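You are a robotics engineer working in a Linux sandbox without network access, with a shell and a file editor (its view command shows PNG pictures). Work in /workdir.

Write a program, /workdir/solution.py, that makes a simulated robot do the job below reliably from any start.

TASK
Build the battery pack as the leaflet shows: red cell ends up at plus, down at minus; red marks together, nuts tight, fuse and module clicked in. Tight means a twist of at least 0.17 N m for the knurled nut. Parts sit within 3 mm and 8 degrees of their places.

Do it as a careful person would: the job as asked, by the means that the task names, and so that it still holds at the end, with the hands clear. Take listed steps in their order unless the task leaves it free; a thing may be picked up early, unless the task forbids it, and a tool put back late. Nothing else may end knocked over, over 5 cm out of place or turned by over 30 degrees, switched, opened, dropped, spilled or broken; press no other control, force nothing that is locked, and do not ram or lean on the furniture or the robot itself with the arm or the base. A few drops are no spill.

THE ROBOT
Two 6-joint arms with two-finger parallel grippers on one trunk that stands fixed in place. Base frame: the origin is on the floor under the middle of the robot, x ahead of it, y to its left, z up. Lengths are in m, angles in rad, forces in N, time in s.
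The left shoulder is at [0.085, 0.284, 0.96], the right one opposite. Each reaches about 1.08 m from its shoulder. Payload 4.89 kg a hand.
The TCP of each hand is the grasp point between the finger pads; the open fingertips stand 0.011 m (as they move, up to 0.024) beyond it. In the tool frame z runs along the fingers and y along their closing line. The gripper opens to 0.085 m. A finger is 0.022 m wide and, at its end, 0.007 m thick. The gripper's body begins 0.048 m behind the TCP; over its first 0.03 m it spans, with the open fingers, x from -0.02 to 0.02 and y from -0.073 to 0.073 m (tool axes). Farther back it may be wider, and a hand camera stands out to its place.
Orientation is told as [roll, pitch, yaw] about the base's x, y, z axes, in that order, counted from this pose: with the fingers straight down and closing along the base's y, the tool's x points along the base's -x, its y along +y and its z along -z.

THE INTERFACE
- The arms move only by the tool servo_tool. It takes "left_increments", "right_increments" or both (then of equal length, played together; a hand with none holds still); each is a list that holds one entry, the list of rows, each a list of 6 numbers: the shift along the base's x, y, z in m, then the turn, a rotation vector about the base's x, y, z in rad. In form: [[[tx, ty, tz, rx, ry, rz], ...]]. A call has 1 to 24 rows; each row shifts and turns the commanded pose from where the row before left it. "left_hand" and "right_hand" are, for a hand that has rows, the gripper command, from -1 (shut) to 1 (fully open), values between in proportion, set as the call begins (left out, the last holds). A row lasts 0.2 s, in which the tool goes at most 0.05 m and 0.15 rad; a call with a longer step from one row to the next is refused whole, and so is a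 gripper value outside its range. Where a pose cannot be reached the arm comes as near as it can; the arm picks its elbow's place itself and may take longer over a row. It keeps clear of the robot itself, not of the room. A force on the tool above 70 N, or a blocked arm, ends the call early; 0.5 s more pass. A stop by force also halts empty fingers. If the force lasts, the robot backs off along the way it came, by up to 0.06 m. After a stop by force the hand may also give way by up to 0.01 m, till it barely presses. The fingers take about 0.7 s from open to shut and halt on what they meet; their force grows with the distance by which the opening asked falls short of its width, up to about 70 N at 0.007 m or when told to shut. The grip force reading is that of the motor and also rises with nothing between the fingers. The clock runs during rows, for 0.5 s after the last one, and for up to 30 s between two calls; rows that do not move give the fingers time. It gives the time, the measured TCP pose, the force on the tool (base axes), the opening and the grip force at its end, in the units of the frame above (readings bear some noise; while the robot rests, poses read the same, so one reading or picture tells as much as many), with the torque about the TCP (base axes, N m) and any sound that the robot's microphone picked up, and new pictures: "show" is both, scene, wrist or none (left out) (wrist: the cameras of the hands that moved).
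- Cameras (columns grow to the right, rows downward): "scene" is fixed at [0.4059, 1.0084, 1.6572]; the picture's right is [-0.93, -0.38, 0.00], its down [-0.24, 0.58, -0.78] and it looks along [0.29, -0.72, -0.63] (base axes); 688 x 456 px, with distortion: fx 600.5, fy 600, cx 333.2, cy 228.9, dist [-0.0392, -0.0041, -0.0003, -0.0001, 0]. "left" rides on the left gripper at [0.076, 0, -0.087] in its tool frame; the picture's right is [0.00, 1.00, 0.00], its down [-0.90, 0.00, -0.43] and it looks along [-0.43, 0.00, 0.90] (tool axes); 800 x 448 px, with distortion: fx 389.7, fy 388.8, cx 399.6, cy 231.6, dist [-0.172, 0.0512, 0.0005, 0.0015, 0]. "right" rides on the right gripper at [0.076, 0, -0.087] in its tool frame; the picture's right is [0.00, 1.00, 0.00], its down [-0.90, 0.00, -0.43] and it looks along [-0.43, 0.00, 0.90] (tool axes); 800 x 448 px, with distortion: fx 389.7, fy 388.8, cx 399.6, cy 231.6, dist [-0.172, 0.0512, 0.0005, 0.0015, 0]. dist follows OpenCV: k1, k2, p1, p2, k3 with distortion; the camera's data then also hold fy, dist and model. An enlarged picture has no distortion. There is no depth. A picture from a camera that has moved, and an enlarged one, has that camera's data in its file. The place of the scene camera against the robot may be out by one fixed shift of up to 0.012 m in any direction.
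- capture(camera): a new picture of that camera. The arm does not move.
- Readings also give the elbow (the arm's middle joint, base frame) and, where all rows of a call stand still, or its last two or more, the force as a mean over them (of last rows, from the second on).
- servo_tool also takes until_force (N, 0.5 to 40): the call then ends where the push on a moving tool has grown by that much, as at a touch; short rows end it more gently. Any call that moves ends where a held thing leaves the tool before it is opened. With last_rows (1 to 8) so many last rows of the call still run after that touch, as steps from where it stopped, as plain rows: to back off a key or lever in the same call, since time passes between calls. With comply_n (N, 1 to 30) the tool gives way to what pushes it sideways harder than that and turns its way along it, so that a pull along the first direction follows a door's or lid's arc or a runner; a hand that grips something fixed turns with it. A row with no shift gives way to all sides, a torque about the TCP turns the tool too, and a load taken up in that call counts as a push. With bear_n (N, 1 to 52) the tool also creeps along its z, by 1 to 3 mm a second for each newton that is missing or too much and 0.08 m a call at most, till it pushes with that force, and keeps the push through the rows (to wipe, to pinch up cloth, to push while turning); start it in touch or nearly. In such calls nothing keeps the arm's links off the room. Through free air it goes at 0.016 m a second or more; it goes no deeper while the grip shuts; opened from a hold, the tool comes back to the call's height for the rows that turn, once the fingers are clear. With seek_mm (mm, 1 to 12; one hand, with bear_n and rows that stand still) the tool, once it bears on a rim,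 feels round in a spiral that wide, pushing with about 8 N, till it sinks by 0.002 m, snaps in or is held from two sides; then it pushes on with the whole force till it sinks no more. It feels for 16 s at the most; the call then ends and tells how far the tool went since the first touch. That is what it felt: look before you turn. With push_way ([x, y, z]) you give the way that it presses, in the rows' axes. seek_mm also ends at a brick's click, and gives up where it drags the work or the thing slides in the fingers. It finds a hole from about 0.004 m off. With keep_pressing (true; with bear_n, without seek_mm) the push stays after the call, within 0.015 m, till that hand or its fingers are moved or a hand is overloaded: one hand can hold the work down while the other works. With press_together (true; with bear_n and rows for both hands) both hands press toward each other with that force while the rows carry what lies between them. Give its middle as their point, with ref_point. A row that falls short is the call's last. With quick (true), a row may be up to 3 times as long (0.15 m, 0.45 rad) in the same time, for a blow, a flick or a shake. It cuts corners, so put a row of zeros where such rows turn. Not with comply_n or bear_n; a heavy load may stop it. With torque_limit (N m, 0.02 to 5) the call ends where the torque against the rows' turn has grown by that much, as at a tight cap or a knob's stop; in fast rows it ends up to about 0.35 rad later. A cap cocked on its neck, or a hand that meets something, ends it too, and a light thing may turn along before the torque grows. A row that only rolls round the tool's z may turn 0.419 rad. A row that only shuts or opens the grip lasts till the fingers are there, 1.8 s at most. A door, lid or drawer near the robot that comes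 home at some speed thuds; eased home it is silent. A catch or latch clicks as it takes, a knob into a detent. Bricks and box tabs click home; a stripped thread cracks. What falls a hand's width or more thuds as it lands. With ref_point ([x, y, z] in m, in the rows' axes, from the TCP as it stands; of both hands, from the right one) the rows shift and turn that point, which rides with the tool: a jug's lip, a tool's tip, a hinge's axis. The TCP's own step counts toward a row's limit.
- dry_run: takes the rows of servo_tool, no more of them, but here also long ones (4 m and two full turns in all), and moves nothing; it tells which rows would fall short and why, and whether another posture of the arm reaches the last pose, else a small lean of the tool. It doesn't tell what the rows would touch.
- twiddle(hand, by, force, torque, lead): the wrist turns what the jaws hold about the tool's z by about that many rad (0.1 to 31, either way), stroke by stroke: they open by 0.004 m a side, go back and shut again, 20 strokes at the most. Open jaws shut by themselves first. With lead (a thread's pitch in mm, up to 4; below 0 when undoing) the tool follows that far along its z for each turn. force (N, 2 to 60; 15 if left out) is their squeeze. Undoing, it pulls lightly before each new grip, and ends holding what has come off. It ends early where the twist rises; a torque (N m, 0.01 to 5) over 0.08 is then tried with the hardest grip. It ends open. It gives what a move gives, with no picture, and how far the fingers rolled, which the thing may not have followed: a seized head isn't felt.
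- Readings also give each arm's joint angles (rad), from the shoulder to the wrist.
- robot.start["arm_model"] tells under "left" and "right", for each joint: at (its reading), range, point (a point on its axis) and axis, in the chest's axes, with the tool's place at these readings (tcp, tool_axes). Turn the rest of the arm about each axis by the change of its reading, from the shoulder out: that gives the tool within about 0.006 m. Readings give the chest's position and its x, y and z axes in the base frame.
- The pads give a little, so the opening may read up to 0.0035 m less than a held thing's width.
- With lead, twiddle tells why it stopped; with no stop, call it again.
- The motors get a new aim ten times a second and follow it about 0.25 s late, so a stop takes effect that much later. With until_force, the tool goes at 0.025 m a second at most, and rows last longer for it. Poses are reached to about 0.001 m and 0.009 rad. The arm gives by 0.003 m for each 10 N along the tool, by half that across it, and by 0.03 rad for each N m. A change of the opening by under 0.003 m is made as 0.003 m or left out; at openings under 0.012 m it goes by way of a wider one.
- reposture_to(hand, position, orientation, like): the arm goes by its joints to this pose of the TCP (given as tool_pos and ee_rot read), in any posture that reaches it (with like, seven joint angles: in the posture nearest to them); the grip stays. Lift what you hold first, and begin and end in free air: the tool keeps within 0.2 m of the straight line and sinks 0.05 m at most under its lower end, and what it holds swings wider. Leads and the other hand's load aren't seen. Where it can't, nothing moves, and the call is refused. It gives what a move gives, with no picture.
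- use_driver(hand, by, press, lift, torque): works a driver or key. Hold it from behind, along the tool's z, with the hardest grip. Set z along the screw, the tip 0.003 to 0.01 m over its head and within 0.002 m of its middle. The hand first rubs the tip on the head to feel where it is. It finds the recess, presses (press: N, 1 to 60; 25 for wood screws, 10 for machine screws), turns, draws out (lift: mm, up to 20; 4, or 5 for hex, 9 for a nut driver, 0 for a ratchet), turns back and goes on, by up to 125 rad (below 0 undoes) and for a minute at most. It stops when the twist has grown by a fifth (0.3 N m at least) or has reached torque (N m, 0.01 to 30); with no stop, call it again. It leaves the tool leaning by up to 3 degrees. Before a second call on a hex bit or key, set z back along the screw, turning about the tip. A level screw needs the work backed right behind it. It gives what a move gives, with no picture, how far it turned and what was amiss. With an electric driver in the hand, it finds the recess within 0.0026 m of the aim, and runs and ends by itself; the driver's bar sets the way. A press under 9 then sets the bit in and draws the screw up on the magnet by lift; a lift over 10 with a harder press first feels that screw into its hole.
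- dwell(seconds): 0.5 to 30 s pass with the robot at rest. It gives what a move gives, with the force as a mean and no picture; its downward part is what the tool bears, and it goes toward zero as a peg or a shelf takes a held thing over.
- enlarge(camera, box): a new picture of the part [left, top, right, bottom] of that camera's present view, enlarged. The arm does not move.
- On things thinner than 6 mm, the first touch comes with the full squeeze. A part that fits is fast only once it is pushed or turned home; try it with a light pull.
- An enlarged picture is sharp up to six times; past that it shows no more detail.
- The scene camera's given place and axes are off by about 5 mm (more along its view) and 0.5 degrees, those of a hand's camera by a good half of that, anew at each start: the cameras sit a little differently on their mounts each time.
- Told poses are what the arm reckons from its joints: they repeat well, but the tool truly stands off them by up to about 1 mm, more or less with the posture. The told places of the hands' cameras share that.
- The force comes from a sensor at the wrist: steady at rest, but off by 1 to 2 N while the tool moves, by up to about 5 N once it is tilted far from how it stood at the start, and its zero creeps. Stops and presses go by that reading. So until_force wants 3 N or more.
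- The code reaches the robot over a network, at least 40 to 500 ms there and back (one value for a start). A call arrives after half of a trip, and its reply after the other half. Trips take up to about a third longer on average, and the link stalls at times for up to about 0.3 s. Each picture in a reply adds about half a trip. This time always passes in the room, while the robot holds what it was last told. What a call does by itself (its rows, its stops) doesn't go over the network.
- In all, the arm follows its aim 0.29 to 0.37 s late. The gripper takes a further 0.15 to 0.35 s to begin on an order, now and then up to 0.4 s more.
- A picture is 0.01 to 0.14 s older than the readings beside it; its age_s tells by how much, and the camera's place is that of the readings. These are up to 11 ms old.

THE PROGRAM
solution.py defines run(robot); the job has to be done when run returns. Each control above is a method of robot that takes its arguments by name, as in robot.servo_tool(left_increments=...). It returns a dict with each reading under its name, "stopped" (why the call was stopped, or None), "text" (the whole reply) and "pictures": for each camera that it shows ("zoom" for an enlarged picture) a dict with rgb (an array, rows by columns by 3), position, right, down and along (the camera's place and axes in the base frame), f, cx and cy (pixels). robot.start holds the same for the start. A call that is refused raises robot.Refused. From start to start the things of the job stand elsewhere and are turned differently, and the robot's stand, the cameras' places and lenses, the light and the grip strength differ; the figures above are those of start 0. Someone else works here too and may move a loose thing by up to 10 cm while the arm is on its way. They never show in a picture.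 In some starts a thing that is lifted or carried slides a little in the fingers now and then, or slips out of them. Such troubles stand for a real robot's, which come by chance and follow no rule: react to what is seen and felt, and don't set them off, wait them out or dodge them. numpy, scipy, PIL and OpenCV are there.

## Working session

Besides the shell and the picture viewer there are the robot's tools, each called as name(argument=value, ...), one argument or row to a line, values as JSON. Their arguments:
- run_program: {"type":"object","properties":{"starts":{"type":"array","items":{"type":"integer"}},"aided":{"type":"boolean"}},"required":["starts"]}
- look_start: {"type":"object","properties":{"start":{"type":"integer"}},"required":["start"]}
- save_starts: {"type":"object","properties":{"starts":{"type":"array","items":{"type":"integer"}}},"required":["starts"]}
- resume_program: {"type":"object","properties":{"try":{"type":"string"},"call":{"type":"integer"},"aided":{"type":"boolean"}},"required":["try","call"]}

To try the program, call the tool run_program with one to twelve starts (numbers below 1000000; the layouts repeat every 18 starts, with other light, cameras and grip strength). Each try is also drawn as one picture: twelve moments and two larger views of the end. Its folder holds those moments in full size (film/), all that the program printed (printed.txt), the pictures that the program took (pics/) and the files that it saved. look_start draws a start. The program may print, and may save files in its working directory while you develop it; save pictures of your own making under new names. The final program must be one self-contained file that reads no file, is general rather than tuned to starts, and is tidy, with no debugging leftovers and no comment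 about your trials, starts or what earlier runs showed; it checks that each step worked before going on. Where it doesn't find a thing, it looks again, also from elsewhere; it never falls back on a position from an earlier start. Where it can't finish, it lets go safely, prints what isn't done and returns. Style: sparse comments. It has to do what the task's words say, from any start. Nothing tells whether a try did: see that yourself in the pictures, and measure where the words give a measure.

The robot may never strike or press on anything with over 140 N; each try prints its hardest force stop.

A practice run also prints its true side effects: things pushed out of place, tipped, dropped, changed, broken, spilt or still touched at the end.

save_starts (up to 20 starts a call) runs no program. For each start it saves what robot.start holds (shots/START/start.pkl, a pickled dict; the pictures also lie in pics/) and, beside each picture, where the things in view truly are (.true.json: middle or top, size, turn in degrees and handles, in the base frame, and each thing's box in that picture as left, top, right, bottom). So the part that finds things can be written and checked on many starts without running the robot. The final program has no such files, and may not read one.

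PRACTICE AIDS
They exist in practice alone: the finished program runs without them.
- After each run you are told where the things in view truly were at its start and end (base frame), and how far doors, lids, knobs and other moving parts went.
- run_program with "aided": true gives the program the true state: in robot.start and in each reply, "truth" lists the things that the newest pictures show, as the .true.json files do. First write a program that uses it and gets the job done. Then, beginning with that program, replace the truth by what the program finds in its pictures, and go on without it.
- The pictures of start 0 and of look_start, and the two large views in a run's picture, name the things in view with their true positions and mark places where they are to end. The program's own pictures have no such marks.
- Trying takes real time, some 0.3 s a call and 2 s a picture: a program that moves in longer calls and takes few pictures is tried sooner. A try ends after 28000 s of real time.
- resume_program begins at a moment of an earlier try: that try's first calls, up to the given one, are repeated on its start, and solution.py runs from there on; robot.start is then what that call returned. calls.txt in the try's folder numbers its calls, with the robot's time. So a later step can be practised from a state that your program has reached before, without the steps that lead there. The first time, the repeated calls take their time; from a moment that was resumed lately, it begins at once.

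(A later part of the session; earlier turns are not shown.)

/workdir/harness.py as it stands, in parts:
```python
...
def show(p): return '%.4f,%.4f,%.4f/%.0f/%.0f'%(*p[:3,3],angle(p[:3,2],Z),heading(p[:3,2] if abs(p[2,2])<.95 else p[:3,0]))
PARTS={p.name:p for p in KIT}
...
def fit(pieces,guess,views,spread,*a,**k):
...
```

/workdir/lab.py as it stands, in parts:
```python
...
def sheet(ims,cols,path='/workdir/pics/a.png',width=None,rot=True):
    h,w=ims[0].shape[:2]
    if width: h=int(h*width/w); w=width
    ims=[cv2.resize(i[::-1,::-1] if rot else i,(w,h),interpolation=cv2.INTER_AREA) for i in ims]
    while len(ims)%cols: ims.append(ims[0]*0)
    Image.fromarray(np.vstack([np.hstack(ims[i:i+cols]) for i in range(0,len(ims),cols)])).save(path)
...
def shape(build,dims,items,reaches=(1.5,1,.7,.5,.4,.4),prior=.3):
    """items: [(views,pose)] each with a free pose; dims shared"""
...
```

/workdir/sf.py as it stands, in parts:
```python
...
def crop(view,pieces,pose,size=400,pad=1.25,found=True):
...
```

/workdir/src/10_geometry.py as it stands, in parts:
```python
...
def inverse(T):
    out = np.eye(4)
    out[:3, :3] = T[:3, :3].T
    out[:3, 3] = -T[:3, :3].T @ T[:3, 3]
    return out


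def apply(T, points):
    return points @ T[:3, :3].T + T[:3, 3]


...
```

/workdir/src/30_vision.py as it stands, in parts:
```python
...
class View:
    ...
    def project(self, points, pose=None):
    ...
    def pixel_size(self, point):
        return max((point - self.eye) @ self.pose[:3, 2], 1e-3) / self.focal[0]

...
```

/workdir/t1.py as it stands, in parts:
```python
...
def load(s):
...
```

```bash
cd /workdir && cat src/50_bench.py src/60_job.py
```

```text
# ---------------------------------------------------------------- the bench: what lies where

PACK_GUESS = shift(0.82, 0, 0.778)
KIT = {PLATE: 1, SPACER: 1, GUARD: 2, CELL: 8, FUSE: 1, MODULE: 1, SLEEVE: 2, NUT: 2}


class Thing:
    def __init__(self, part, pose):
        self.part, self.pose = part, squared_up(part, pose)


def levelled(pose):
    return frame(pose[:3, 3], pose[:3, 0], Z)


def likeness(part, pose, quality, views, others):
    return np.sqrt(quality * coloured(part, pose, views, others)) if part.probes else quality


class Bench:
    def __init__(self, robot):
        self.link = Link(robot)
        self.arms = [Arm(self.link, name) for name in HANDS]
        self.pack, self.plus_columns = PACK_GUESS, ()
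        self.loose, self.built, self.surveyed = [], [], False

    def fixed(self):
        return [(HOLDER.pieces, self.pack), (FITTINGS.pieces, self.pack)] + [(part.pieces, self.pack @ pose) for part, pose in self.built]

    def things(self, without=None):
        held = [without] + [arm.held for arm in self.arms]
        return self.fixed() + [(thing.part.pieces, thing.pose) for thing in self.loose if thing not in held]

    def terrain(self, without=None):
        return Terrain(self.pack, self.things(without) + [(UNSEEN, self.pack)] * (not self.surveyed))

    def other(self, arm):
        return self.arms[arm is self.arms[0]]

    def park(self, arm):
        spot = pointing((0.48, 0.46 * arm.side, 1.03))
        if distance(arm.pose, spot) > 0.02:
            arm.travel(arm.route(spot, self.terrain(), self.other(arm)))

    def go(self, arm, target):
        other, terrain = self.other(arm), self.terrain()
        crowded = arm.side * (target[1, 3] - other.pose[1, 3]) < 0.22 or distance(arm.pose, other.pose) < 0.2
        poses = None if crowded else arm.route(target, terrain, other, 0.06)
        if poses is None:
            self.park(other)
            poses = arm.route(target, terrain, other)
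        arm.travel(poses)

    def look_from(self, arm, position, yaw=0, lean=0):
        self.park(self.other(arm))
        self.go(arm, arm.within_reach(pointing(position, yaw, lean)))
        return arm.look()

    def find_holder(self):
        views = []
        for x, y in ((0.66, 0.05), (0.66, -0.2), (0.66, 0.3), (0.54, 0.05), (0.76, -0.1), (0.76, 0.2)):
            views.append(self.look_from(self.arms[y < 0], (x, y, 1.05)))
            found = recognise(HOLDER, Survey.over(views, self.pack, (-0.3, 0.3), (-0.5, 0.5), 2 * MM), 1)
            if found:
                self.pack = levelled(found[0][1])
                return
        raise Trouble('the holder was not found')

    def calibrate(self, arm):
        """Learns from pictures of the holder how the hand's camera sits and where this arm reckons the holder."""
        side, middle = arm.side, self.pack[:3, 3]
        stands = [((-0.05, 0.08 * side, 0.145), 0, 0), ((0, 0, 0.125), 0, 0), ((0, 0.05 * side, 0.145), -90 * side, 0),
                  ((0, 0.02 * side, 0.125), -150 * side, 0), ((-0.08, 0.08 * side, 0.125), -45 * side, 30),
                  ((-0.06, 0.04 * side, 0.125), 150 * side, -35)]
        views = []
        for offset, yaw, lean in stands + [(np.add(offset, (-0.02, 0.01, 0.03)), yaw / 2, lean) for offset, yaw, lean in stands]:
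            views.append(self.look_from(arm, middle + offset, yaw, lean))
            if len(views) % len(stands) == 0:
                correction, pose, quality = calibrate(views, self.pack, arm.opening * MM)
                note('calibrated', arm.name, between(np.eye(4), correction) / MM, between(self.pack, pose) / MM, quality)
                if quality > 0.5:
                    break
        else:
            raise Trouble(f'the {arm.name} camera does not make out the holder')
        arm.correction = correction
        if arm is self.arms[0]:
            self.pack = levelled(pose)
            self.plus_columns = plus_marks(self.pack, views)
        arm.bias = self.pack[:3, 3] - pose[:3, 3]
        arm.aim = shift(*arm.bias) @ arm.aim

    def close_ups(self, point, radius, count, without=None):
        """Enlarged pictures of a spot, from different sides."""
        terrain, others = self.terrain(), nearby(self.things(without), point)
        near = point + radius * np.array(grid_of((-0.5, 0.5), (-0.5, 0.5), (-0.2, 0.3)))
        stands = []
        for arm, yaw, lean in itertools.product(self.arms, range(-180, 180, 30), (0, -25, 15)):
            tool = pointing(point, yaw, lean)
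            camera = tool @ arm.mount
            tool = shift(*point - camera[:3, 3] - 0.21 * camera[:3, 2]) @ tool
            tool = raised(tool, max(terrain.rise(apply(tool, hand_cloud(OPEN, OPEN)), WIDE) + HEADROOM, 0))
            eye = (tool @ arm.mount)[:3, 3]
            unseen = np.any([hidden(pieces, apply(inverse(pose), eye), apply(inverse(pose), near)) for pieces, pose in others], 0).mean()
            away = distance(arm.pose, tool) + np.linalg.norm(between(arm.pose, tool)[3:]) / 6
            stands.append([arm.solve(tool)[1] + 6 * unseen + away + abs(lean) / 50, arm, tool, unit(eye - point)])
        views = []
        for _ in range(count):
            cost, arm, tool, way = min(stands, key=lambda stand: stand[0])
            if not np.isfinite(cost):
                break
            self.go(arm, tool)
            views.append(arm.look_at(point + radius * BALL))
            for stand in stands:
                stand[0] += max(40 - angle(way, stand[3]), 0) / 8 + 2 * (stand[1] is not arm)
        return views

    def missing(self, part):
        return KIT[part] - sum(built is part for built, _ in self.built) - sum(thing.part is part for thing in self.loose)

    def survey(self, offset=(0, 0)):
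        """Looks over the whole bench and finds the loose parts anew."""
        self.surveyed, views = False, []
        for k, y in enumerate((0.4, 0.22, 0.04, -0.14, -0.32)):
            for x in (-0.02, -0.13)[::(-1) ** k]:
                views.append(self.look_from(self.arms[y < 0], self.pack[:3, 3] + (x + offset[0], y + offset[1], 0.22)))
        self.loose = []
        area = self.pack, np.array(BENCH[0]) * MM, np.array(BENCH[1]) * MM, 2 * MM
        survey = Survey.over(views, *area)
        for part in KIT:
            if part.probes and self.missing(part):
                self.loose += [Thing(part, pose) for _, pose in recognise(part, survey, self.missing(part), self.things())]
        for oddness, ground in Survey.over(views, *area, self.things()).oddities(10):
            wanted = [part for part in (SLEEVE, NUT) if self.missing(part)]
            if not wanted or any(np.linalg.norm((thing.pose[:3, 3] - ground)[:2]) < 0.017 for thing in self.loose):
                continue
            others = nearby(self.things(), ground)
            quality, part, pose = identify(ground, best_views(views, ground + 0.01 * Z, 3, others), (SLEEVE, NUT), others)
            note('spot', round(oddness, 2), part.name, round(quality, 2), show(pose))
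            if quality < 0.58 or abs(pose[2, 2]) < 0.99 or part not in wanted:
                quality, part, pose = identify(ground, self.close_ups(ground + 0.008 * Z, 0.03, 2), wanted, others)
                note('close', part.name, round(quality, 2), show(pose))
            if quality > 0.5:
                self.loose.append(Thing(part, pose))
        self.surveyed = True
        note('survey', [(thing.part.name, show(thing.pose)) for thing in self.loose])

    def confirm(self, thing, view):
        """Measures a thing again. False if it is no longer there."""
        others = nearby(self.things(thing), thing.pose[:3, 3])
        pose, quality = max(fit(thing.part.pieces, thing.pose, [view], (3, 3, 1, 2, 2, 4), 4 * MM, others=others),
                            track(thing.part.pieces, thing.pose, [view], (3, 3, 1, 2, 2, 4), others=others), key=lambda entry: entry[1])
        worth = likeness(thing.part, pose, quality, [view], others)
        note('confirm', thing.part.name, round(worth, 2), between(thing.pose, pose) / MM)
        if worth > 0.45:
            thing.pose = pose
        return worth > 0.45


# ---------------------------------------------------------------- handling

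Seat = namedtuple('Seat', 'label part pose rims short')
SQUEEZE, ATTEMPTS = 8, 2
SURVEY_SHIFTS = (-0.03, -0.05), (0, 0), (0.03, 0.06)


def seats(plus_columns):
    """The leaflet's steps. rims: the heights over its seat at which a part must find its way in. short: how early it may be let go."""
    def seat(label, part, x, y, z, rims, short, over=np.eye(4)):
        return Seat(label, part, shift(x * MM, y * MM, z * MM) @ over, np.array(rims) * MM, short * MM)

    cells = [seat(f'cell at x {x}, y {y}', CELL, x, y, 11, [24], 4, np.eye(4) if y in plus_columns else FLIPPED)
             for y in COLUMNS[::-1] for x in ROWS]
    return (cells + [seat(f'sleeve at y {y}', SLEEVE, 0, y, 13, [60], 40) for y in STUDS] + [seat('spacer', SPACER, 0, 0, 26, [34, 20], 15)]
            + [seat(f'guard at x {x}', GUARD, x, 0, 11, [24], 16) for x in SLOTS] + [seat('contact plate', PLATE, 0, 0, 46, [14], 0)]
            + [seat(f'nut at y {y}', NUT, 0, y, 57, [9], 9) for y in STUDS]
            + [seat('fuse', FUSE, 0, 21, 66, [12], 7), seat('module', MODULE, 0, -19, 66, [12], 7)])


class Job(Bench):
    def choose(self, seat):
        """The loose part that is easiest to bring to this seat, and the first leg of its way."""
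        part, options = seat.part, []
        holds = HOLDS[part][:2] if part is NUT else None
        for relaying in (False, True):
            for thing in [thing for thing in self.loose if thing.part is part]:
                planner = Planner(part, self.arms, self.pack, self.terrain(thing))
                start = planner.grabs(thing.pose)
                end = planner.grabs(self.pack @ seat.pose, holds, (3, 2), seat.short) if start else {}
                leg = planner.relay(start, end, thing.pose[:3, 3]) if relaying and end else planner.link(start, end, None)
                if leg:
                    options.append((leg, thing, planner))
            if options:
                return min(options, key=lambda option: option[0].cost)
        raise Trouble(f'no {part.name} can be brought to its place')

    def lift_for(self, tool, cloud, least, without):
        return max(self.terrain(without).rise(apply(tool, cloud), WIDE) + HEADROOM, least)

    def close_on(self, arm, thing, hold):
        arm.set_opening(hold.width - SQUEEZE)
        note('closed', arm.opening, arm.read('grasp_force'), arm.read('force'))
        if not hold.width - 4.5 < arm.opening < hold.width + 2:
            raise Trouble(f'the fingers missed the {thing.part.name}')
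        arm.held, arm.hold, arm.grasp = thing, hold, inverse(arm.pose) @ thing.pose
        arm.grasp = shift(y=(inverse(hold.pose) - arm.grasp)[1, 3]) @ arm.grasp

    def pick(self, thing, grab):
        arm, hold = grab.arm, grab.hold
        thing.pose = thing.pose @ grab.twin
        lift = self.lift_for(thing.pose @ hold.pose, hand_cloud(OPEN, round(hold.width)), HOVER, thing)
        self.go(arm, raised(thing.pose @ hold.pose, lift))
        if not self.confirm(thing, arm.look()):
            raise Trouble(f'the {thing.part.name} is not where it was')
        tool = thing.pose @ hold.pose
        arm.follow([raised(tool, lift)] * 2, grab.opening)
        if arm.feel(tool):
            note('touched', between(arm.pose, tool) / MM)
            if distance(arm.pose, tool) > 4 * MM:
                raise Trouble(f'the fingers met something on the way to the {thing.part.name}')
            arm.line(raised(arm.pose, 1.5 * MM))
        self.close_on(arm, thing, hold)
        arm.line(raised(arm.pose, self.lift_for(arm.pose, arm.cloud(), 0.02, thing)), 0.02)

    def regard(self, arm, view, others=()):
        """Measures how the held part sits in the fingers, where it may have slid."""
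        part, tool = arm.held.part, arm.pose
        axes, spread = tool[:3, :3], (1.5, 0.5, 1.5, 1, 2, 1)
        offsets = np.array(grid_of(np.arange(-10, 10.1, 0.4), (-0.4, 0, 0.4), [0])) * MM @ axes.T
        pose, quality = track(part.pieces, tool @ arm.grasp, [view], (0.8, *spread[1:]), axes, others)
        guesses = [scan(part.pieces, tool @ shift(z=slid * MM) @ turn(Y, tilt) @ arm.grasp, [view], offsets, others)
                   for slid in np.arange(-3, 10, 1.5) for tilt in (-25, -18, -12, -8, -4.5, -2, 0, 2, 4.5, 8, 12, 18, 25)]
        fits = [fit(part.pieces, guess, [view], spread, 1.5 * MM, axes, others) for _, guess in sorted(guesses, key=lambda entry: -entry[0])[:8]]
        slid = max(fits, key=lambda entry: entry[1] - 8 * distance(entry[0], pose))
        note('  steady', quality, between(arm.grasp, inverse(tool) @ pose) / MM, 'slid', slid[1], between(arm.grasp, inverse(tool) @ slid[0]) / MM)
        if slid[1] > quality + 0.1:
            pose, quality = slid
        if quality < 0.25:
            raise Trouble(f'the {part.name} is not in the fingers as it was')
        arm.grasp = inverse(tool) @ pose

    def hand_over(self, giver, taker, meeting):
        a, b, thing = giver.arm, taker.arm, giver.arm.held
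        terrain = self.terrain()
        if distance(a.pose, b.pose) > 0.2 and b.side * (b.pose - meeting.pose)[1, 3] < 0.22:
            self.park(b)
        a.travel(a.route(meeting.pose @ inverse(a.grasp), terrain, b))
        thing.pose = a.pose @ a.grasp @ meeting.twin
        b.travel(b.route(thing.pose @ taker.hold.pose @ shift(z=-0.06), terrain, a))
        others = [(finger_pieces(a.opening * MM), a.pose)]
        thing.pose, quality = fit(thing.part.pieces, thing.pose, [b.look()], (3, 3, 3, 3, 3, 3), 5 * MM, others=others)
        note('handover', round(quality, 2), between(a.pose @ a.grasp @ meeting.twin, thing.pose) / MM)
        if quality < 0.25:
            raise Trouble(f'the {thing.part.name} is not in the fingers as it was')
        tool = thing.pose @ taker.hold.pose
        b.follow([tool @ shift(z=-0.06)] * 2, taker.hold.width + 2 * PASSING_GAP)
        if b.feel(tool) and distance(b.pose, tool) > 3 * MM:
            raise Trouble('the hands met')
        self.close_on(b, thing, taker.hold)
        a.held = None
        a.set_opening(giver.hold.width + 2 * PASSING_GAP)
        a.line(a.pose @ shift(z=-0.08))

    def locate_pack(self, view, pack, others=()):
        """Where the pack is as this picture has it; by the contact plate once that is on."""
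        part, place = next((entry for entry in self.built if entry[0] is PLATE), (HOLDER, np.eye(4)))
        others = [*others, *[(built.pieces, pack @ pose) for built, pose in self.built if built is not part]]
        pose, quality = track(part.pieces, pack @ place, [view], (1.2, 1.2, 0.7, 0.1, 0.1, 0.3), others=others)
        note('pack', round(quality, 2), between(self.pack @ place, pose) / MM)
        return pose @ inverse(place) if quality > 0.35 else pack

    def align(self, grab, seat):
        """Brings the held part just over its seat. Gives the tool's pose with the part home."""
        arm, thing, pack = grab.arm, grab.arm.held, self.pack
        home = pack @ seat.pose @ grab.twin @ inverse(arm.grasp)
        lift = self.lift_for(home, np.vstack([arm.cloud(), hand_cloud(OPEN, round(grab.hold.width))]), HOVER, thing)
        self.go(arm, raised(home, lift))
        for height in (lift, seat.rims[0] + 4 * MM):
            if height < lift and arm.feel(raised(home, height)):
                raise Trouble(f'the {thing.part.name} met something on its way down')
            view = arm.look()
            self.regard(arm, view, self.fixed())
            pack = self.locate_pack(view, pack, [(thing.part.pieces, arm.pose @ arm.grasp)])
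            home = pack @ seat.pose @ grab.twin @ inverse(arm.grasp)
            arm.settle(raised(home, height))
        note('aligned', between(arm.pose, raised(home, height)) / MM)
        return home

    def sink(self, arm, home, seat, depth):
        """Lowers the held part till it is this far from home, feeling for the way in wherever it bears on a rim."""
        def height():
            return between(home, arm.pose)[2]

        for _ in range(3):
            touched = arm.feel(raised(arm.aim, depth - height() - 3.5 * MM * (not depth)), 10, step=0.004)
            note('sunk', touched, depth / MM, between(home, arm.pose) / MM, arm.read('force'), arm.read('torque') * 10)
            before = height()
            if before > depth + 2.5 * MM:
                reply = arm.push(10, comply_n=2)
                note('push', between(home, arm.pose) / MM, arm.read('force'), str(reply['stopped'])[30:90])
            if height() > max(before - 2 * MM, depth + 2.5 * MM, seat.rims[-1] - 5 * MM):
                reply = arm.push(8, seek_mm=3)
                note('seek', between(home, arm.pose) / MM, str(reply['stopped'])[30:90])
            if height() < max(depth + 2.5 * MM, min(depth + 6 * MM, seat.rims[-1] - 5 * MM)):
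                return
            if height() > before - 2 * MM:
                break
        raise Trouble(f'the {arm.held.part.name} does not go in')

    def release(self, arm, opening):
        thing = arm.held
        thing.pose, arm.held = arm.pose @ arm.grasp, None
        arm.set_opening(opening)
        arm.line(raised(arm.pose, self.lift_for(arm.pose, hand_cloud(OPEN, round(opening)), 0.04, None)), 0.02)

    def height_over(self, arm, seat):
        """How far above its seat a part stands, as the hand's camera sees it; None if it is not there."""
        view = arm.look()
        pack = self.locate_pack(view, self.pack, [(seat.part.pieces, self.pack @ seat.pose)])
        others = [(HOLDER.pieces, pack)] + [(part.pieces, pack @ pose) for part, pose in self.built]
        offsets = np.arange(-2 * MM, seat.rims[0] + 3 * MM, 0.4 * MM)[:, None] * Z
        guess = scan(seat.part.pieces, pack @ seat.pose, [view], offsets, others)[1]
        pose, quality = fit(seat.part.pieces, guess, [view], (0.5, 0.5, 3, 2, 2, 1), 1.5 * MM, others=others)
        note('seated', round(quality, 2), between(pack @ seat.pose, pose) / MM)
        return between(pack @ seat.pose, pose)[2] if quality > 0.3 else None

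    def press(self, seat, force):
        """Presses a part down with the shut fingertips. Gives how far above its seat it stays."""
        top = apply(self.pack, np.r_[seat.pose[:2, 3], apply(seat.pose, seat.part.cloud)[:, 2].max()])
        stands = [(arm, pointing(top, yaw, lean) @ shift(z=-fingertip(0)), lean) for arm in self.arms
                  for yaw in range(0, 360, 90) for lean in (0, 8, -8)]
        arm, tool, _ = min(stands, key=lambda s: s[0].solve(raised(s[1], HOVER))[1] + abs(s[2]) / 8 + distance(s[0].pose, s[1]) * 5
                           + np.linalg.norm(between(s[0].pose, s[1])[3:]) / 10)
        self.go(arm, raised(tool, HOVER))
        arm.set_opening(0)
        arm.feel(raised(tool, -3 * MM), 5)
        note('press touch', between(tool, arm.pose) / MM, arm.read('force'))
        reply = arm.push(force)
        note('pressed', between(tool, arm.pose) / MM, arm.read('force'), reply['stopped'])
        arm.line(raised(tool, HOVER), 0.02)
        return arm

    def screw_down(self, arm, home):
        for _ in range(3):
            reply = arm.link.call('twiddle', hand=arm.name, by=31, torque=0.25, lead=1.0)
            arm.aim = arm.pose
            note('twiddle', between(home, arm.pose) / MM, reply['stopped'], odd_text(reply))

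    def install(self, grab, seat):
        arm, thing = grab.arm, grab.arm.held
        home = self.align(grab, seat)
        if seat.part is NUT:
            arm.feel(home, 4, step=0.004)
            note('on stud', between(home, arm.pose) / MM, arm.read('force'))
            self.screw_down(arm, home)
        else:
            self.sink(arm, home, seat, grab.short)
        self.release(arm, grab.opening)
        height = self.height_over(arm, seat)
        if seat.part in (GUARD, FUSE, MODULE) or height is not None and height > 2 * MM:
            arm = self.press(seat, 30 if seat.part in (FUSE, MODULE) else 10)
            self.height_over(arm, seat)
        self.loose.remove(thing)
        self.built.append((seat.part, seat.pose))

    def set_down(self, grab, goal):
        arm, thing = grab.arm, grab.arm.held
        tool = goal @ grab.twin @ inverse(arm.grasp)
        lift = self.lift_for(tool, np.vstack([arm.cloud(), hand_cloud(OPEN, round(grab.hold.width))]), HOVER, thing)
        self.go(arm, raised(tool, lift))
        self.regard(arm, arm.look())
        tool = goal @ grab.twin @ inverse(arm.grasp)
        arm.line(raised(tool, lift))
        arm.feel(raised(tool, -3 * MM))
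        note('set down', between(tool, arm.pose) / MM)
        if between(tool, arm.pose)[2] > 5 * MM:
            raise Trouble(f'the {thing.part.name} met something on its way down')
        self.release(arm, grab.opening)
        if not self.confirm(thing, arm.look()):
            raise Trouble(f'the {thing.part.name} did not stay where it was put')

    def bring(self, seat):
        for _ in range(4):
            leg, thing, planner = self.choose(seat)
            note('plan', seat.label, show(thing.pose), round(leg.cost, 2), [(g.arm.name, g.hold.lean, g.opening, round(g.short / MM, 1)) for g in leg.grabs],
                 leg.goal is not None and show(leg.goal))
            self.pick(thing, leg.grabs[0])
            for giver, taker in zip(leg.grabs, leg.grabs[1:]):
                if giver.arm is not taker.arm:
                    self.hand_over(giver, taker, planner.meeting(giver, taker))
            if leg.goal is None:
                return self.install(leg.grabs[-1], seat)
            self.set_down(leg.grabs[-1], leg.goal)
        raise Trouble(f'the {seat.part.name} cannot be turned the right way')

    def back_off(self, arm):
        if distance(arm.pose, self.other(arm).pose) < 0.07 and arm.held is None:
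            arm.line(arm.pose @ shift(z=-0.08))
        elif (lift := self.lift_for(arm.pose, arm.cloud(), 0, None)) > 0:
            arm.line(raised(arm.pose, max(lift, 0.02)), 0.01)

    def put_aside(self, arm):
        """Sets what the hand holds on an open stretch of the mat."""
        thing = arm.held
        planner = Planner(thing.part, [arm], self.pack, self.terrain())
        poses = list(planner.free_poses(arm.pose[:3, 3]))
        ways = [(grab.cost, pose @ grab.twin @ inverse(arm.grasp)) for pose in poses for grab in planner.grabs(pose, [arm.hold]).values()]
        upright = shift(*(poses[0] @ inverse(arm.grasp))[:3, 3] - arm.pose[:3, 3]) @ arm.pose
        tool = min(ways, key=lambda way: way[0])[1] if ways else arm.within_reach(upright)
        self.go(arm, raised(tool, self.lift_for(tool, arm.cloud(), HOVER, None)))
        arm.feel(raised(tool, -0.03))
        self.release(arm, arm.hold.width + 14)

    def let_go(self):
        """Empties both hands safely, wherever they were stopped."""
        for arm in self.arms:
            if arm.held and (arm.opening < max(arm.hold.width - 4.5, 1) or arm.held is self.other(arm).held):
                arm.held = None
        for arm in sorted(self.arms, key=lambda arm: arm.held is not None):
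            if arm.held is None and arm.opening < OPEN - 3:
                arm.set_opening(arm.opening + 6)
            self.back_off(arm)
            if arm.held:
                self.put_aside(arm)

    def achieve(self, seat):
        for attempt in range(ATTEMPTS):
            try:
                if attempt:
                    self.let_go()
                    self.survey(SURVEY_SHIFTS[attempt % len(SURVEY_SHIFTS)])
                return self.bring(seat)
            except Trouble as trouble:
                print(f'{seat.label}: {trouble}')
        raise Trouble(f'the {seat.label} could not be put in')

    def prepare(self):
        for arm in self.arms:
            if arm.opening < OPEN - 3:
                arm.set_opening(OPEN)
        self.find_holder()
        for arm in self.arms:
            self.calibrate(arm)
        self.survey()
```

```bash
cd /workdir && cat harness.py lab.py solution.py dev.sh sf.py t13.py t14.py; ls; ls runs
```

```text
"""dev only: loads src, gives note/show, checkpoints"""
import glob, pickle, copyreg, time, sys, os, traceback
import numpy as np
for f in sorted(glob.glob('/workdir/src/[0-9]*.py')): exec(compile(open(f).read(), f, 'exec'))
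np.set_printoptions(precision=1,suppress=True,linewidth=250)
Piece.slack=.0005
STATE={'calls':0,'t':0,'pics':0}
def fmt(x):
    if isinstance(x,(float,np.floating)): return f'{x:.2f}'
    if isinstance(x,(list,tuple)): return '('+' '.join(map(fmt,x))+')'
    return str(x)
def note(*a): print(f"[{STATE['calls']} {STATE['t']:.0f}s]",*map(fmt,a),flush=True)
def show(p): return '%.4f,%.4f,%.4f/%.0f/%.0f'%(*p[:3,3],angle(p[:3,2],Z),heading(p[:3,2] if abs(p[2,2])<.95 else p[:3,0]))
PARTS={p.name:p for p in KIT}
def part_named(n): return PARTS[n]
copyreg.pickle(Part,lambda p:(part_named,(p.name,)))
_call=Link.call
def call(self,control,**kw):
    r=_call(self,control,**kw); STATE['calls']+=1; STATE['t']=r.get('t',STATE['t'])
    extra={k:v for k,v in r.items() if 'sound' in k or 'hear' in k}
    if extra and any(extra.values()): note('SOUND',extra)
    elif any(w in r.get('text','') for w in ('click','thud','crack','sound')): note('TEXT',odd_text(r))
    return r
Link.call=call
def checkpoint(job,label=''):
    robot,reading=job.link.robot,job.link.reading; job.link.robot=None; job.link.reading={k:v for k,v in reading.items() if k!='pictures'}
    pickle.dump((job,dict(STATE)),open(f"ck{STATE['calls']}.pkl",'wb')); job.link.robot,job.link.reading=robot,reading
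    note('CHECKPOINT',label)
def restore(robot,path):
    job,st=pickle.load(open(path,'rb')); STATE.update(st); job.link.robot=robot
    if robot:
        job.link.reading.update(robot.start)
        for arm in job.arms: arm.aim=arm.pose
    return job

def _view_state(v): return {k:x for k,x in v.__dict__.items() if k not in('smooth','maps')}
def _view_set(v,d): v.__dict__.update(d); v.smooth=cv2.GaussianBlur(v.rgb.astype(np.float32),(0,0),0.8); v.maps={}
View.__getstate__=_view_state; View.__setstate__=_view_set
_fit=fit
def fit(pieces,guess,views,spread,*a,**k):
    r=_fit(pieces,guess,views,spread,*a,**k)
    caller=sys._getframe(1)
    if caller.f_code.co_name=='track': caller=sys._getframe(2)
    if STATE.get('record') and '/src/3' not in caller.f_code.co_filename:
        os.makedirs('fits',exist_ok=True); name=next((p.name for p in [*KIT,HOLDER] if p.pieces is pieces),'other')
        n=len(glob.glob(f"fits/{STATE['calls']:04d}_*"))
        pickle.dump((name,pieces,guess,views,spread,a,k,r),open(f"fits/{STATE['calls']:04d}_{n}_{caller.f_code.co_name}_{name}.pkl",'wb'))
    return r
REAL={}
_call2=Link.call
def call2(self,control,**kw):
    t=time.time(); t0=STATE['t']; r=_call2(self,control,**kw); e=REAL.setdefault(control,[0,0,0]); e[0]+=1; e[1]+=time.time()-t; e[2]+=STATE['t']-t0; return r
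Link.call=call2
def timing(): note('REAL',{k:[round(x) for x in v] for k,v in REAL.items()},'cpu',round(time.process_time()))

def odd_text(reply): return ' | '.join(l for l in reply['text'].splitlines() if l and not l.startswith(('left_','right_','chest','t:','stopped')))[:500]
_regard=Job.regard
def regard(self,arm,view,others=()):
    try: _regard(self,arm,view,others)
    finally:
        if STATE.get('zoom') and arm.held.part not in (CELL,PLATE):
            pose=arm.pose@arm.grasp; v=arm.look_at(apply(pose,arm.held.part.cloud)); os.makedirs('fits',exist_ok=True)
            pickle.dump((arm.held.part.name,arm.held.part.pieces,pose,[v],(1.5,.5,1.5,1,2,1),(1.5*MM,arm.pose[:3,:3]),{},(pose,0)),open(f"fits/{STATE['calls']:04d}_z_{arm.held.part.name}.pkl",'wb'))
Job.regard=regard
import pickle, glob, json, sys, time
from harness import *
from PIL import Image
from scipy.optimize import least_squares
np.set_printoptions(precision=4,suppress=True,linewidth=200)
def draw(view, items, scale=1):
    im=cv2.resize(view.rgb,None,fx=scale,fy=scale,interpolation=cv2.INTER_CUBIC)
    for pieces,pose in items:
        pts,n,i=outline(pieces,pose,view)
        if len(pts):
            for u,v in (view.project(apply(pose,pts))+.5)*scale-.5:
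                cv2.circle(im,(int(u*16),int(v*16)),16,(0,255,255),-1,cv2.LINE_AA,4)
    return im
def sheet(ims,cols,path='/workdir/pics/a.png',width=None,rot=True):
    h,w=ims[0].shape[:2]
    if width: h=int(h*width/w); w=width
    ims=[cv2.resize(i[::-1,::-1] if rot else i,(w,h),interpolation=cv2.INTER_AREA) for i in ims]
    while len(ims)%cols: ims.append(ims[0]*0)
    Image.fromarray(np.vstack([np.hstack(ims[i:i+cols]) for i in range(0,len(ims),cols)])).save(path)
def bundle(build, dims, pose, hv, corr, free_cam=True, free_pose=(0,1,2,3,4,5), reaches=(5,4,3,2,1.5,1,.7,.5,.5)):
    """dims dict refined along with pose and camera corrections"""
    names=list(dims); hands=sorted({h for h,v in hv}) if free_cam else []
    for reach in reaches:
        pieces=build(**dims)
        for h,v in hv: v.pose=v.told@corr[h]
        found=[match(pieces,pose,v,reach*MM) for h,v in hv]
        # derivative of contour points wrt dims through nearest vertices
        dP=[]
        for n in names:
            p2=build(**{**dims,n:dims[n]+1e-2}); row=[]
            for f in found:
                D=np.zeros_like(f[0])
                for i in np.unique(f[4]):
                    m=f[4]==i; V=pieces[i].points; dV=(p2[i].points-V)/1e-2
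                    A=np.c_[V,np.ones(len(V))]; coef=np.linalg.lstsq(A,dV,rcond=1e-9)[0]
                    D[m]=np.c_[f[0][m],np.ones(m.sum())]@coef
                row.append(D)
            dP.append(row)
        fp=list(free_pose)
        def unpack(x):
            s=np.zeros(6); s[fp]=x[:len(fp)]*1e-3
            c={h:corr[h]@nudge(np.eye(4),x[len(fp)+6*i:len(fp)+6*i+6]*1e-3) for i,h in enumerate(hands)}
            return nudge(pose,s),{**corr,**c},x[len(fp)+6*len(hands):]
        def res(x):
            P,c,dd=unpack(x); o=[]
            for k,((h,v),f) in enumerate(zip(hv,found)):
                pts=f[0]+sum(d*dP[j][k] for j,d in enumerate(dd)) if len(dd) else f[0]
                o.append(misses(P,v,(pts,f[1],f[2]),v.told@c[h])*f[3]/MM)
            return np.concatenate(o+[x*0.02])
        r=least_squares(res,np.zeros(len(fp)+6*len(hands)+len(names)),loss='cauchy',f_scale=max(reach*.2,.12),max_nfev=15)
        pose,corr,dd=unpack(r.x); dims={n:dims[n]+d for n,d in zip(names,dd)}
    for h,v in hv: v.pose=v.told@corr[h]
    print('median miss mm',np.median(np.abs(r.fun)).round(3),'pos',pose[:3,3],'rot',np.degrees(Rotation.from_matrix(pose[:3,:3]).as_rotvec()).round(2),{n:round(float(d),2) for n,d in dims.items()})
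    return dims,pose,corr
def shape(build,dims,items,reaches=(1.5,1,.7,.5,.4,.4),prior=.3):
    """items: [(views,pose)] each with a free pose; dims shared"""
    names=list(dims); poses=[p for v,p in items]
    for reach in reaches:
        pieces=build(**dims); found=[[match(pieces,p,v,reach*MM) for v in vs] for (vs,_),p in zip(items,poses)]
        def deriv(n,f):
            p2=build(**{**dims,n:dims[n]+1e-2}); D=np.zeros_like(f[0])
            for i in np.unique(f[4]):
                m=f[4]==i; V=pieces[i].points; dV=(p2[i].points-V)/1e-2
                D[m]=np.c_[f[0][m],np.ones(m.sum())]@np.linalg.lstsq(np.c_[V,np.ones(len(V))],dV,rcond=1e-9)[0]
            return D
        dP=[[np.array([deriv(n,f) for n in names]) for f in fs] for fs in found]
        def res(x):
            o=[]
            for k,((vs,_),p) in enumerate(zip(items,poses)):
                P=nudge(p,x[len(names)+6*k:][:6]*1e-3*[1,1,1,20,20,20])
                for v,f,D in zip(vs,found[k],dP[k]): o.append(misses(P,v,(f[0]+np.tensordot(x[:len(names)],D,1),f[1],f[2]))*f[3]/MM)
            return np.concatenate(o+[x*prior*.3])
        r=least_squares(res,np.zeros(len(names)+6*len(items)),loss='cauchy',f_scale=max(reach*.2,.08),max_nfev=12)
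        dims={n:dims[n]+d for n,d in zip(names,r.x)}; poses=[nudge(p,r.x[len(names)+6*k:][:6]*1e-3*[1,1,1,20,20,20]) for k,p in enumerate(poses)]
    print('median',np.median(np.abs(r.fun)).round(3),{n:round(float(d),2) for n,d in dims.items()},[(between(a[1],p)/MM) for a,p in zip(items,poses)])
    return dims,poses
def load_view(path,arm,opening):
    """a picture of a run, as the arm would have made it: (view, tool pose)"""
    pic=json.load(open(path+'.json')); pic=pic.get('camera',pic) if isinstance(pic.get('camera'),dict) else pic
    pic['rgb']=np.array(Image.open(path+'.png').convert('RGB')); pic['position']=np.array(pic['position'])+arm.bias
    for k in('right','along','down'): pic[k]=np.array(pic[k])
    v=View(pic,arm.correction); tool=v.told@inverse(arm.mount); v.blockers=[(finger_pieces(opening*MM),tool)]
    return v,tool
import sys; sys.path.insert(0,'/workdir')
from harness import *
def run(robot):
    STATE['record']=True
    job=Job(robot)
    try:
        job.prepare(); checkpoint(job); STATE['zoom']=True
        for seat in seats(job.plus_columns)[8:]:
            job.achieve(seat); checkpoint(job)
    except Trouble as e: note('TROUBLE',e)
    except Exception: traceback.print_exc(file=sys.stdout)
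    finally: timing()
#!/bin/bash
# dev.sh CKPATH UPTO : solution.py that goes on from a checkpoint
cat > /workdir/solution.py <<F
import sys; sys.path.insert(0,'/workdir')
from harness import *
def run(robot):
    job=restore(robot,'/workdir/runs/$1')
    try:
        for seat in seats(job.plus_columns)[len(job.built):$2]:
            job.achieve(seat); checkpoint(job)
    except Trouble as e: note('TROUBLE',e)
    finally: timing()
F
cd /workdir && python3 -c "import harness"
"""sf.py [-r] files: overlay of recorded fits (-r: refit with present code)"""
from lab import *
def crop(view,pieces,pose,size=400,pad=1.25,found=True):
    px=view.project(apply(pose,np.vstack([p.points for p in pieces]))); px=np.clip(px,0,view.size); c=(px.min(0)+px.max(0))/2; h=max((px.max(0)-px.min(0)).max()/2*pad,25)
    k=size/2/h; M=np.array([[k,0,size/2-k*c[0]],[0,k,size/2-k*c[1]]])
    im=cv2.warpAffine(view.rgb,M,(size,size),flags=cv2.INTER_CUBIC)
    im=(255*(im/255.)**.75).astype(np.uint8)
    f=match(pieces,pose,view,0.7*MM)
    if len(f[0]):
        ok=(np.abs(misses(pose,view,f))<max(.39*MM,1.04*view.pixel_size(pose[:3,3])))&(f[3]>.5)
        for (u,v),g in zip(view.project(apply(pose,f[0]))@M[:,:2].T+M[:,2],ok): cv2.circle(im,(int(u*16),int(v*16)),18,(0,255,255) if g else (255,0,255),-1,cv2.LINE_AA,4)
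    return im
if __name__=='__main__':
    a=sys.argv[1:]; refit='-r' in a; ims=[]
    size=next((int(x[2:]) for x in a if x.startswith('-s')),400)
    for f in [x for x in a if x[0]!='-']:
        name,pieces,guess,views,spread,ar,k,(pose,q)=pickle.load(open(f,'rb'))
        if refit:
            pieces={**PARTS,'holder':HOLDER}[name].pieces if name!='other' else pieces
            pose,q=fit(pieces,guess,views,spread,*ar,**k)
        print(os.path.basename(f),round(q,2),between(guess,pose)/MM)
        ims+=[crop(v,pieces,pose,size) for v in views]
    sheet(ims,min(len(ims),1600//size))
from lab import *
from sf import crop
np.set_printoptions(precision=1)
d=pickle.load(open('runs/005_start1/out.pkl','rb'))
def sp(w=37,l=56,ew=13,el=80,t=6,rw=6,rl=34,rh=20,tw=4.3,tl=32.5,br=7.5,bh=20,bore=3.6,hr=11.5,hz=4.6):
    pieces=[box((-w,w),(-l,l),(0,t),'blue',slack=1.7),box((-rw,rw),(-rl,rl),(t,rh-1.5)),patch((-tw,tw),(-tl,tl),rh,'any')]
    for s in (1,-1):
        pieces+=[box((-ew,ew),(s*l,s*el),(0,t),'blue'),box((-12.8,12.8),(s*54,s*58),(-.8,6.8)),rod(0,s*68,br,(t,bh-1),'any',1),disc(0,s*68,bore,bh-1,'dark')]
    return pieces+[disc(x,y,hr,hz,'any') for x in ROWS for y in COLUMNS]
import inspect
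dims={k:v.default for k,v in inspect.signature(sp).parameters.items()}
items=[]
for h,p,_ in d['spacer']:
    v=View(p); g=shift(.785,-.26,.758)
    pose,q=track(sp(),g,[v],(5,5,5,1,1,1)); pose,q=track(sp(),pose,[v],(1,1,5,1,1,1)); print(q); items.append(([v],pose))
dims,poses=shape(sp,dims,items)
sheet([draw(vs[0],[(sp(**dims),p)]) for (vs,_),p in zip(items,poses)],2)
print([fit(sp(**dims),p,vs,(1,1,1,1,1,1),1*MM)[1] for (vs,_),p in zip(items,poses)])
from lab import *
from sf import crop
np.set_printoptions(precision=1)
d=pickle.load(open('runs/005_start1/out.pkl','rb')); job=restore(None,'runs/012_start1/ck87.pkl')
ims=[]; out={}
for name in ('fuse','module'):
    th=[t for t in job.loose if t.part.name==name][0]; out[name]=[]
    for h,p,_ in d[name]:
        arm=job.arms[h=='right']; v=View(p,arm.correction)
        pose,q=track(th.part.pieces,th.pose,[v],(3,3,1,3,3,3)); pose,q=fit(th.part.pieces,pose,[v],(1,1,1,5,5,3),1.5*MM); print(name,round(q,2),show(pose)); ims.append(crop(v,th.part.pieces,pose)); out[name].append(([v],pose))
pickle.dump(out,open('/tmp/blades.pkl','wb'))
sheet(ims[:4]+ims[5:],4)
__pycache__
bp.py
corr1.pkl
dev.py
dev.sh
fits
harness.py
kin.py
lab.py
m1.py
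m2.py
m3.py
mont.py
pics
rect.py
runs
sf.py
shots
solution.py
src
start0
t1.py
t10.py
t11.py
t12.py
t13.py
t14.py
t2.py
t3.py
t4.py
t5.py
t6.py
t7.py
t8.py
t9.py
002_start0
003_start0
004_start1
005_start1
006_start0
006_start12
006_start13
006_start16
006_start17
006_start2
006_start3
006_start5
006_start6
006_start8
007_start1
008_start1
009_start1
010_start1
011_start1
012_start1
013_start1
014_start1
015_start4
015_start9
```

View /workdir/pics/a.png

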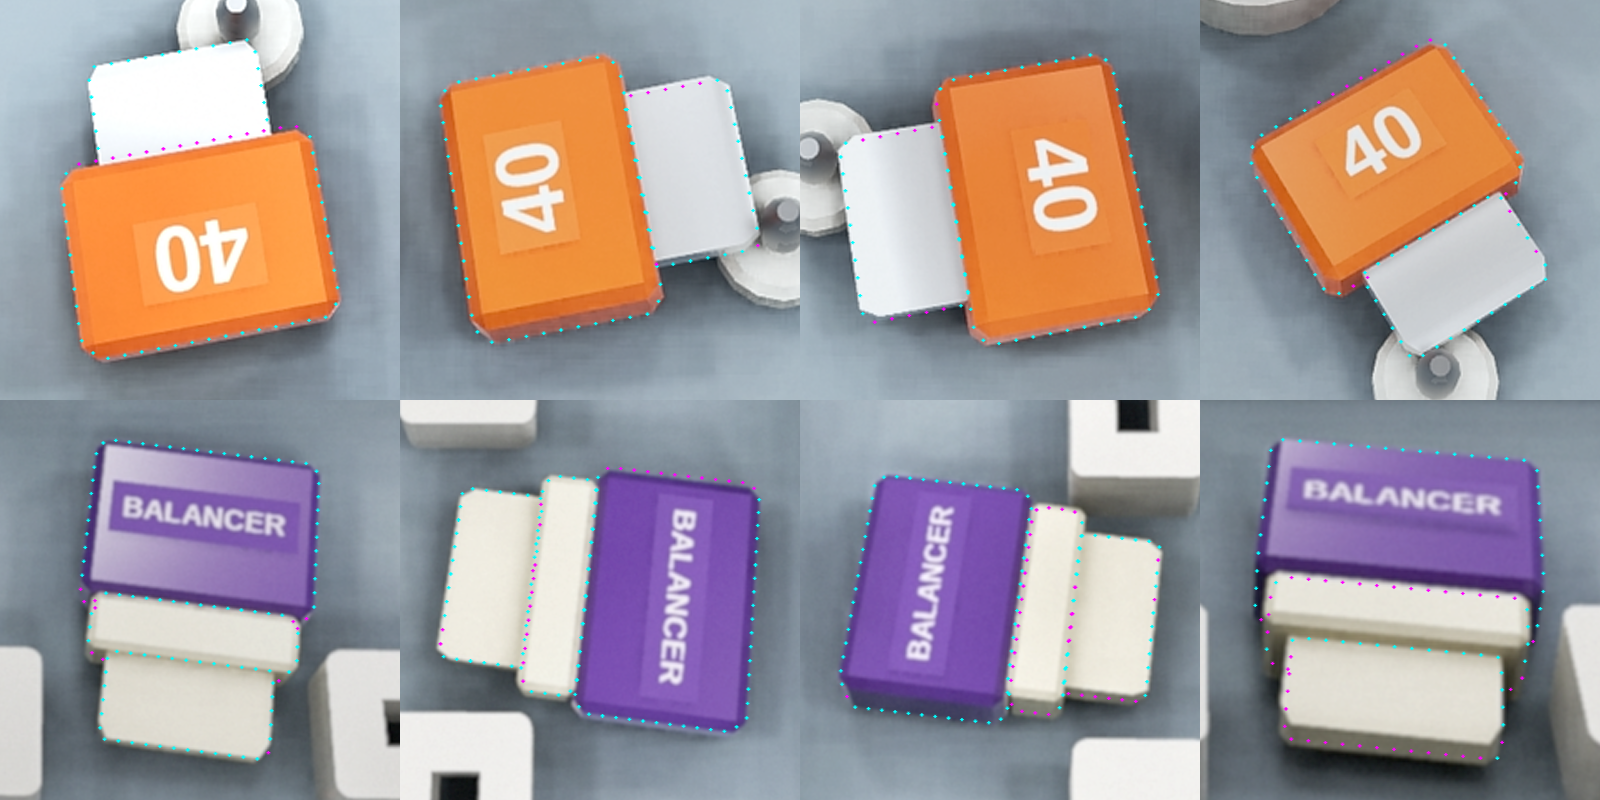

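```bash
cd /workdir && grep -rhoE '\{[^{}]*"(blade fuse|balance module)"[^{}]*\}' shots/*/pics/*.true.json runs/*/pics/*.true.json 2>/dev/null | head -5; python3 - <<'E'
import json,glob
seen=0
for f in sorted(glob.glob('/workdir/shots/*/pics/*.true.json')):
    d=json.load(open(f)); L=d if isinstance(d,list) else d.get('things',d)
    for t in L:
        if isinstance(t,dict) and any(w in json.dumps(t) for w in('fuse','module')):
            print(f[15:40],{k:v for k,v in t.items() if k!='box'}); seen+=1
    if seen>6: break
E
cat > t15.py <<'E'
from lab import *
from sf import crop
import inspect
np.set_printoptions(precision=1)
B=pickle.load(open('/tmp/blades.pkl','rb'))
def fuse(t=4.75,w=14.5,h=20.5,bt=1.4,bw=10,bl=12,b=1.5):
    return [box((-t,t),(-w,w),(0,h),'orange',b),box((-bt,bt),(-bw,bw),(-bl,0),'any',0.6)]
def module(t=7,w=17,z0=6.5,z1=30.5,ct=7,cw=15,bt=2.35,bw=12,bl=12):
    return [box((-t,t),(-w,w),(z0,z1),'purple',1.5),box((-ct,ct),(-cw,cw),(0,z0),'any',1.0),box((-bt,bt),(-bw,bw),(-bl,0),'any',0.6)]
ims=[]
for name,b in(('fuse',fuse),('module',module)):
    dims={k:v.default for k,v in inspect.signature(b).parameters.items()}
    items=[(vs,fit(b(**dims),p,vs,(2,2,2,2,2,2),2*MM)[0]) for vs,p in B[name]]
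    dims,poses=shape(b,dims,items,reaches=(2,1.5,1,.7,.5,.4),prior=.15)
    print([round(fit(b(**dims),p,vs,(1,1,1,1,1,1),1*MM)[1],2) for (vs,_),p in zip(items,poses)])
    ims+=[crop(vs[0],b(**dims),p) for (vs,_),p in zip(items,poses)][:4]
sheet(ims,4)
E
python3 t15.py
```

```text
median 0.015 {'t': -1.63, 'w': 14.58, 'h': 20.98, 'bt': -0.82, 'bw': 9.94, 'bl': 12.02, 'b': 1.67} [array([  -0.4,   -0.1,    4.1,    6. , -110.1,   -4.7]), array([ -0.2,  -1.6,   5.7, 199.9, -95.5, -11.9]), array([  -0.2,    0.7,    6.8,    1.6, -143.2,    2.6]), array([  1.6,  -1. ,   8.7, -19. , -62. ,  -1.4]), array([  -0.6,    8.8,   10.6, -152.1, -177.3,   32.6])]
[0.86, 0.98, 0.98, 0.93, 0.74]
median 0.026 {'t': 3.81, 'w': 13.14, 'z0': 5.61, 'z1': 24.0, 'ct': 3.24, 'cw': 11.76, 'bt': 0.53, 'bw': 9.49, 'bl': 10.1} [array([-12. ,   5.4,  50.6,  10.7,  18.4,  -2.3]), array([ -0.2,  -8. ,  51.3, -12.8,  10.9,  -9.3]), array([  0.8,  17.8,  49.7,  61.3, -47.5,  -0.6]), array([-34.4,   5.5,  38.3,  -8. , -10.7,  -8.2])]
[0.93, 0.97, 0.83, 0.92]
```

```bash
cd /workdir && cat > t15.py <<'E'
from lab import *
from sf import crop
import inspect
np.set_printoptions(precision=1)
B=pickle.load(open('/tmp/blades.pkl','rb')); d=pickle.load(open('runs/005_start1/out.pkl','rb'))
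def fuse(t=4.75,w=14.5,h=20.5,bt=1.4,bw=10,bl=12):
    return [box((-t,t),(-w,w),(0,h),'orange',1.6),box((-bt,bt),(-bw,bw),(-bl,0),'any',0.6)]
def module(t=7,w=17,z0=6.5,z1=30.5,ct=7,cw=15,bt=2.35,bw=12,bl=12):
    return [box((-t,t),(-w,w),(z0,z1),'purple',1.5),box((-ct,ct),(-cw,cw),(0,z0),'any',1.0),box((-bt,bt),(-bw,bw),(-bl,0),'any',0.6)]
ims=[]
for name,b in(('fuse',fuse),('module',module)):
    print([h for h,_,_ in d[name]])
    dims={k:v.default for k,v in inspect.signature(b).parameters.items()}
    vs=[v[0] for v,p in B[name]]
    p,q=fit(b(**dims),B[name][0][1],vs,(3,3,3,5,5,5),3*MM); print(q,show(p))
    dims,poses=shape(b,dims,[(vs,p)],reaches=(2.5,2,1.5,1,.7,.5,.4),prior=.15)
    print(fit(b(**dims),poses[0],vs,(1,1,1,1,1,1),1*MM)[1],show(poses[0]))
    ims+=[crop(v,b(**dims),poses[0]) for v in vs][-4:]
sheet(ims,4)
E
python3 t15.py
```

```text
['left', 'left', 'left', 'left', 'left']
0.9138484001159668 0.7585,0.2967,0.7565/90/-170
median 0.063 {'t': 5.77, 'w': 14.42, 'h': 20.47, 'bt': 0.78, 'bw': 10.05, 'bl': 12.17} [array([   0. ,   -0.1,    1.2,   36. , -124. ,   -4.5])]
0.9657623171806335 0.7585,0.2966,0.7577/98/-170
['right', 'right', 'right', 'right']
0.8059508204460144 0.6659,-0.0327,0.7554/90/-7
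median 0.066 {'t': 1.53, 'w': 16.92, 'z0': 7.25, 'z1': 30.9, 'ct': 2.16, 'cw': 15.15, 'bt': 0.91, 'bw': 12.11, 'bl': 13.18} [array([ -0.4,   0. ,   3.7, -13. , -71.4,   0.7])]
0.9684816002845764 0.6654,-0.0327,0.7591/86/-7
```

View /workdir/pics/a.png

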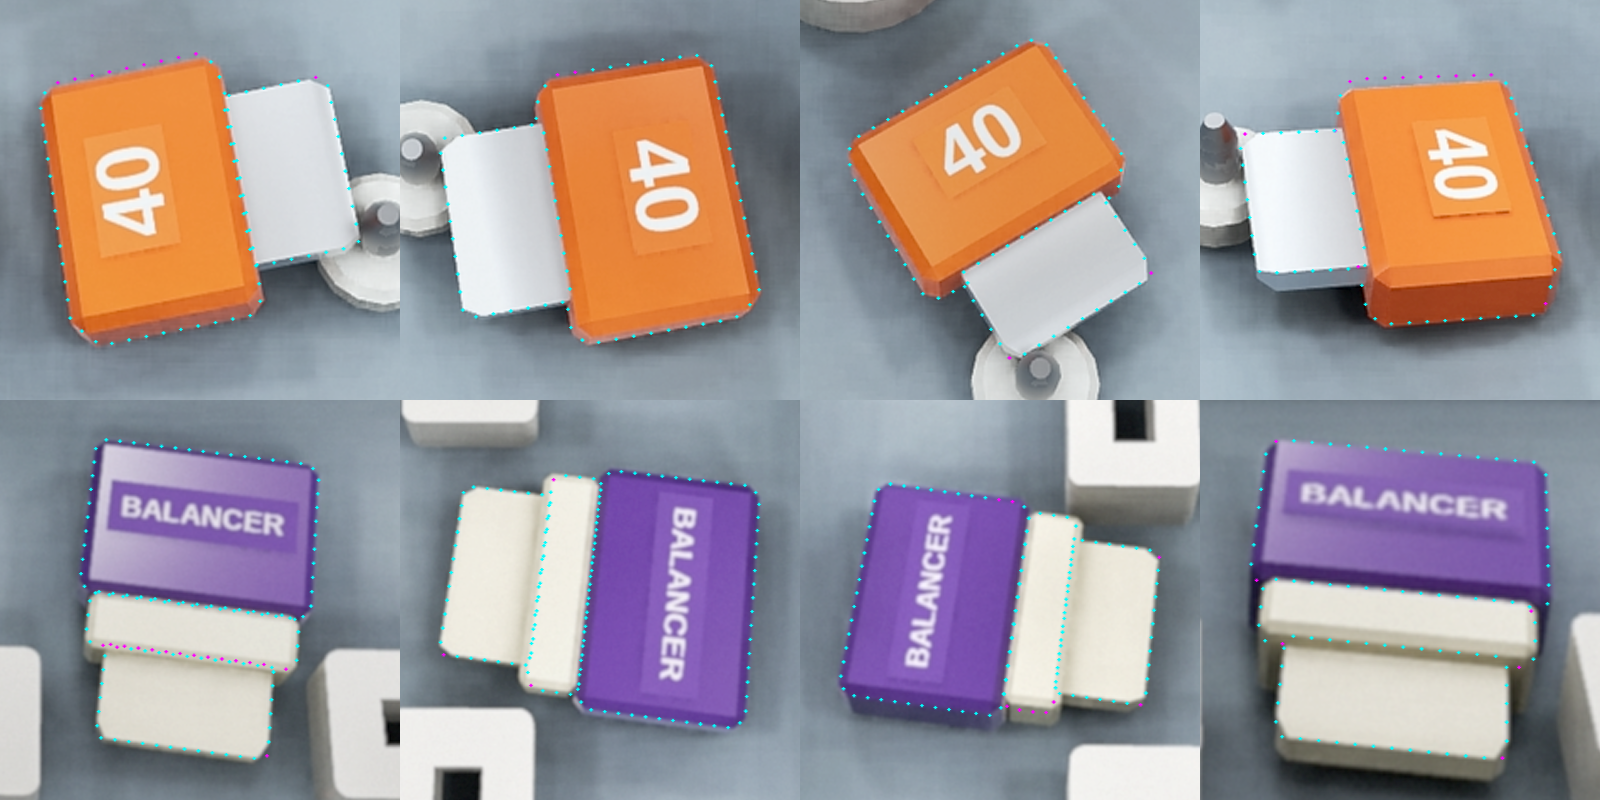

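```bash
cd /workdir && cat > t16.py <<'E'
from lab import *
B=pickle.load(open('/tmp/blades.pkl','rb'))
ims=[]
for name,k in(('fuse',4),('module',3)):
    v,p=B[name][k][0][0],B[name][k][1]
    px=v.project(apply(p,PARTS[name].cloud)); c=(px.min(0)+px.max(0))/2; h=(px.max(0)-px.min(0)).max()/2*1.2; s=400/h
    M=np.array([[-s,0,400+s*c[0]],[0,-s,400+s*c[1]]])
    ims.append((255*(cv2.warpAffine(v.rgb,M,(800,800),flags=cv2.INTER_CUBIC)/255.)**.7).astype(np.uint8))
    e=apply(inverse(p),v.eye); print(name,'eye in part frame',e,'mm per px',v.pixel_size(p[:3,3])/MM/s, show(p))
sheet(ims,2,rot=False)
E
python3 t16.py
```

```text
fuse eye in part frame [-0.1606 -0.1339 -0.02  ] mm per px 0.054077077727533465 0.7585,0.2959,0.7550/91/-170
module eye in part frame [-0.1595  0.009  -0.1544] mm per px 0.055250996764335605 0.6657,-0.0331,0.7555/91/-6
```

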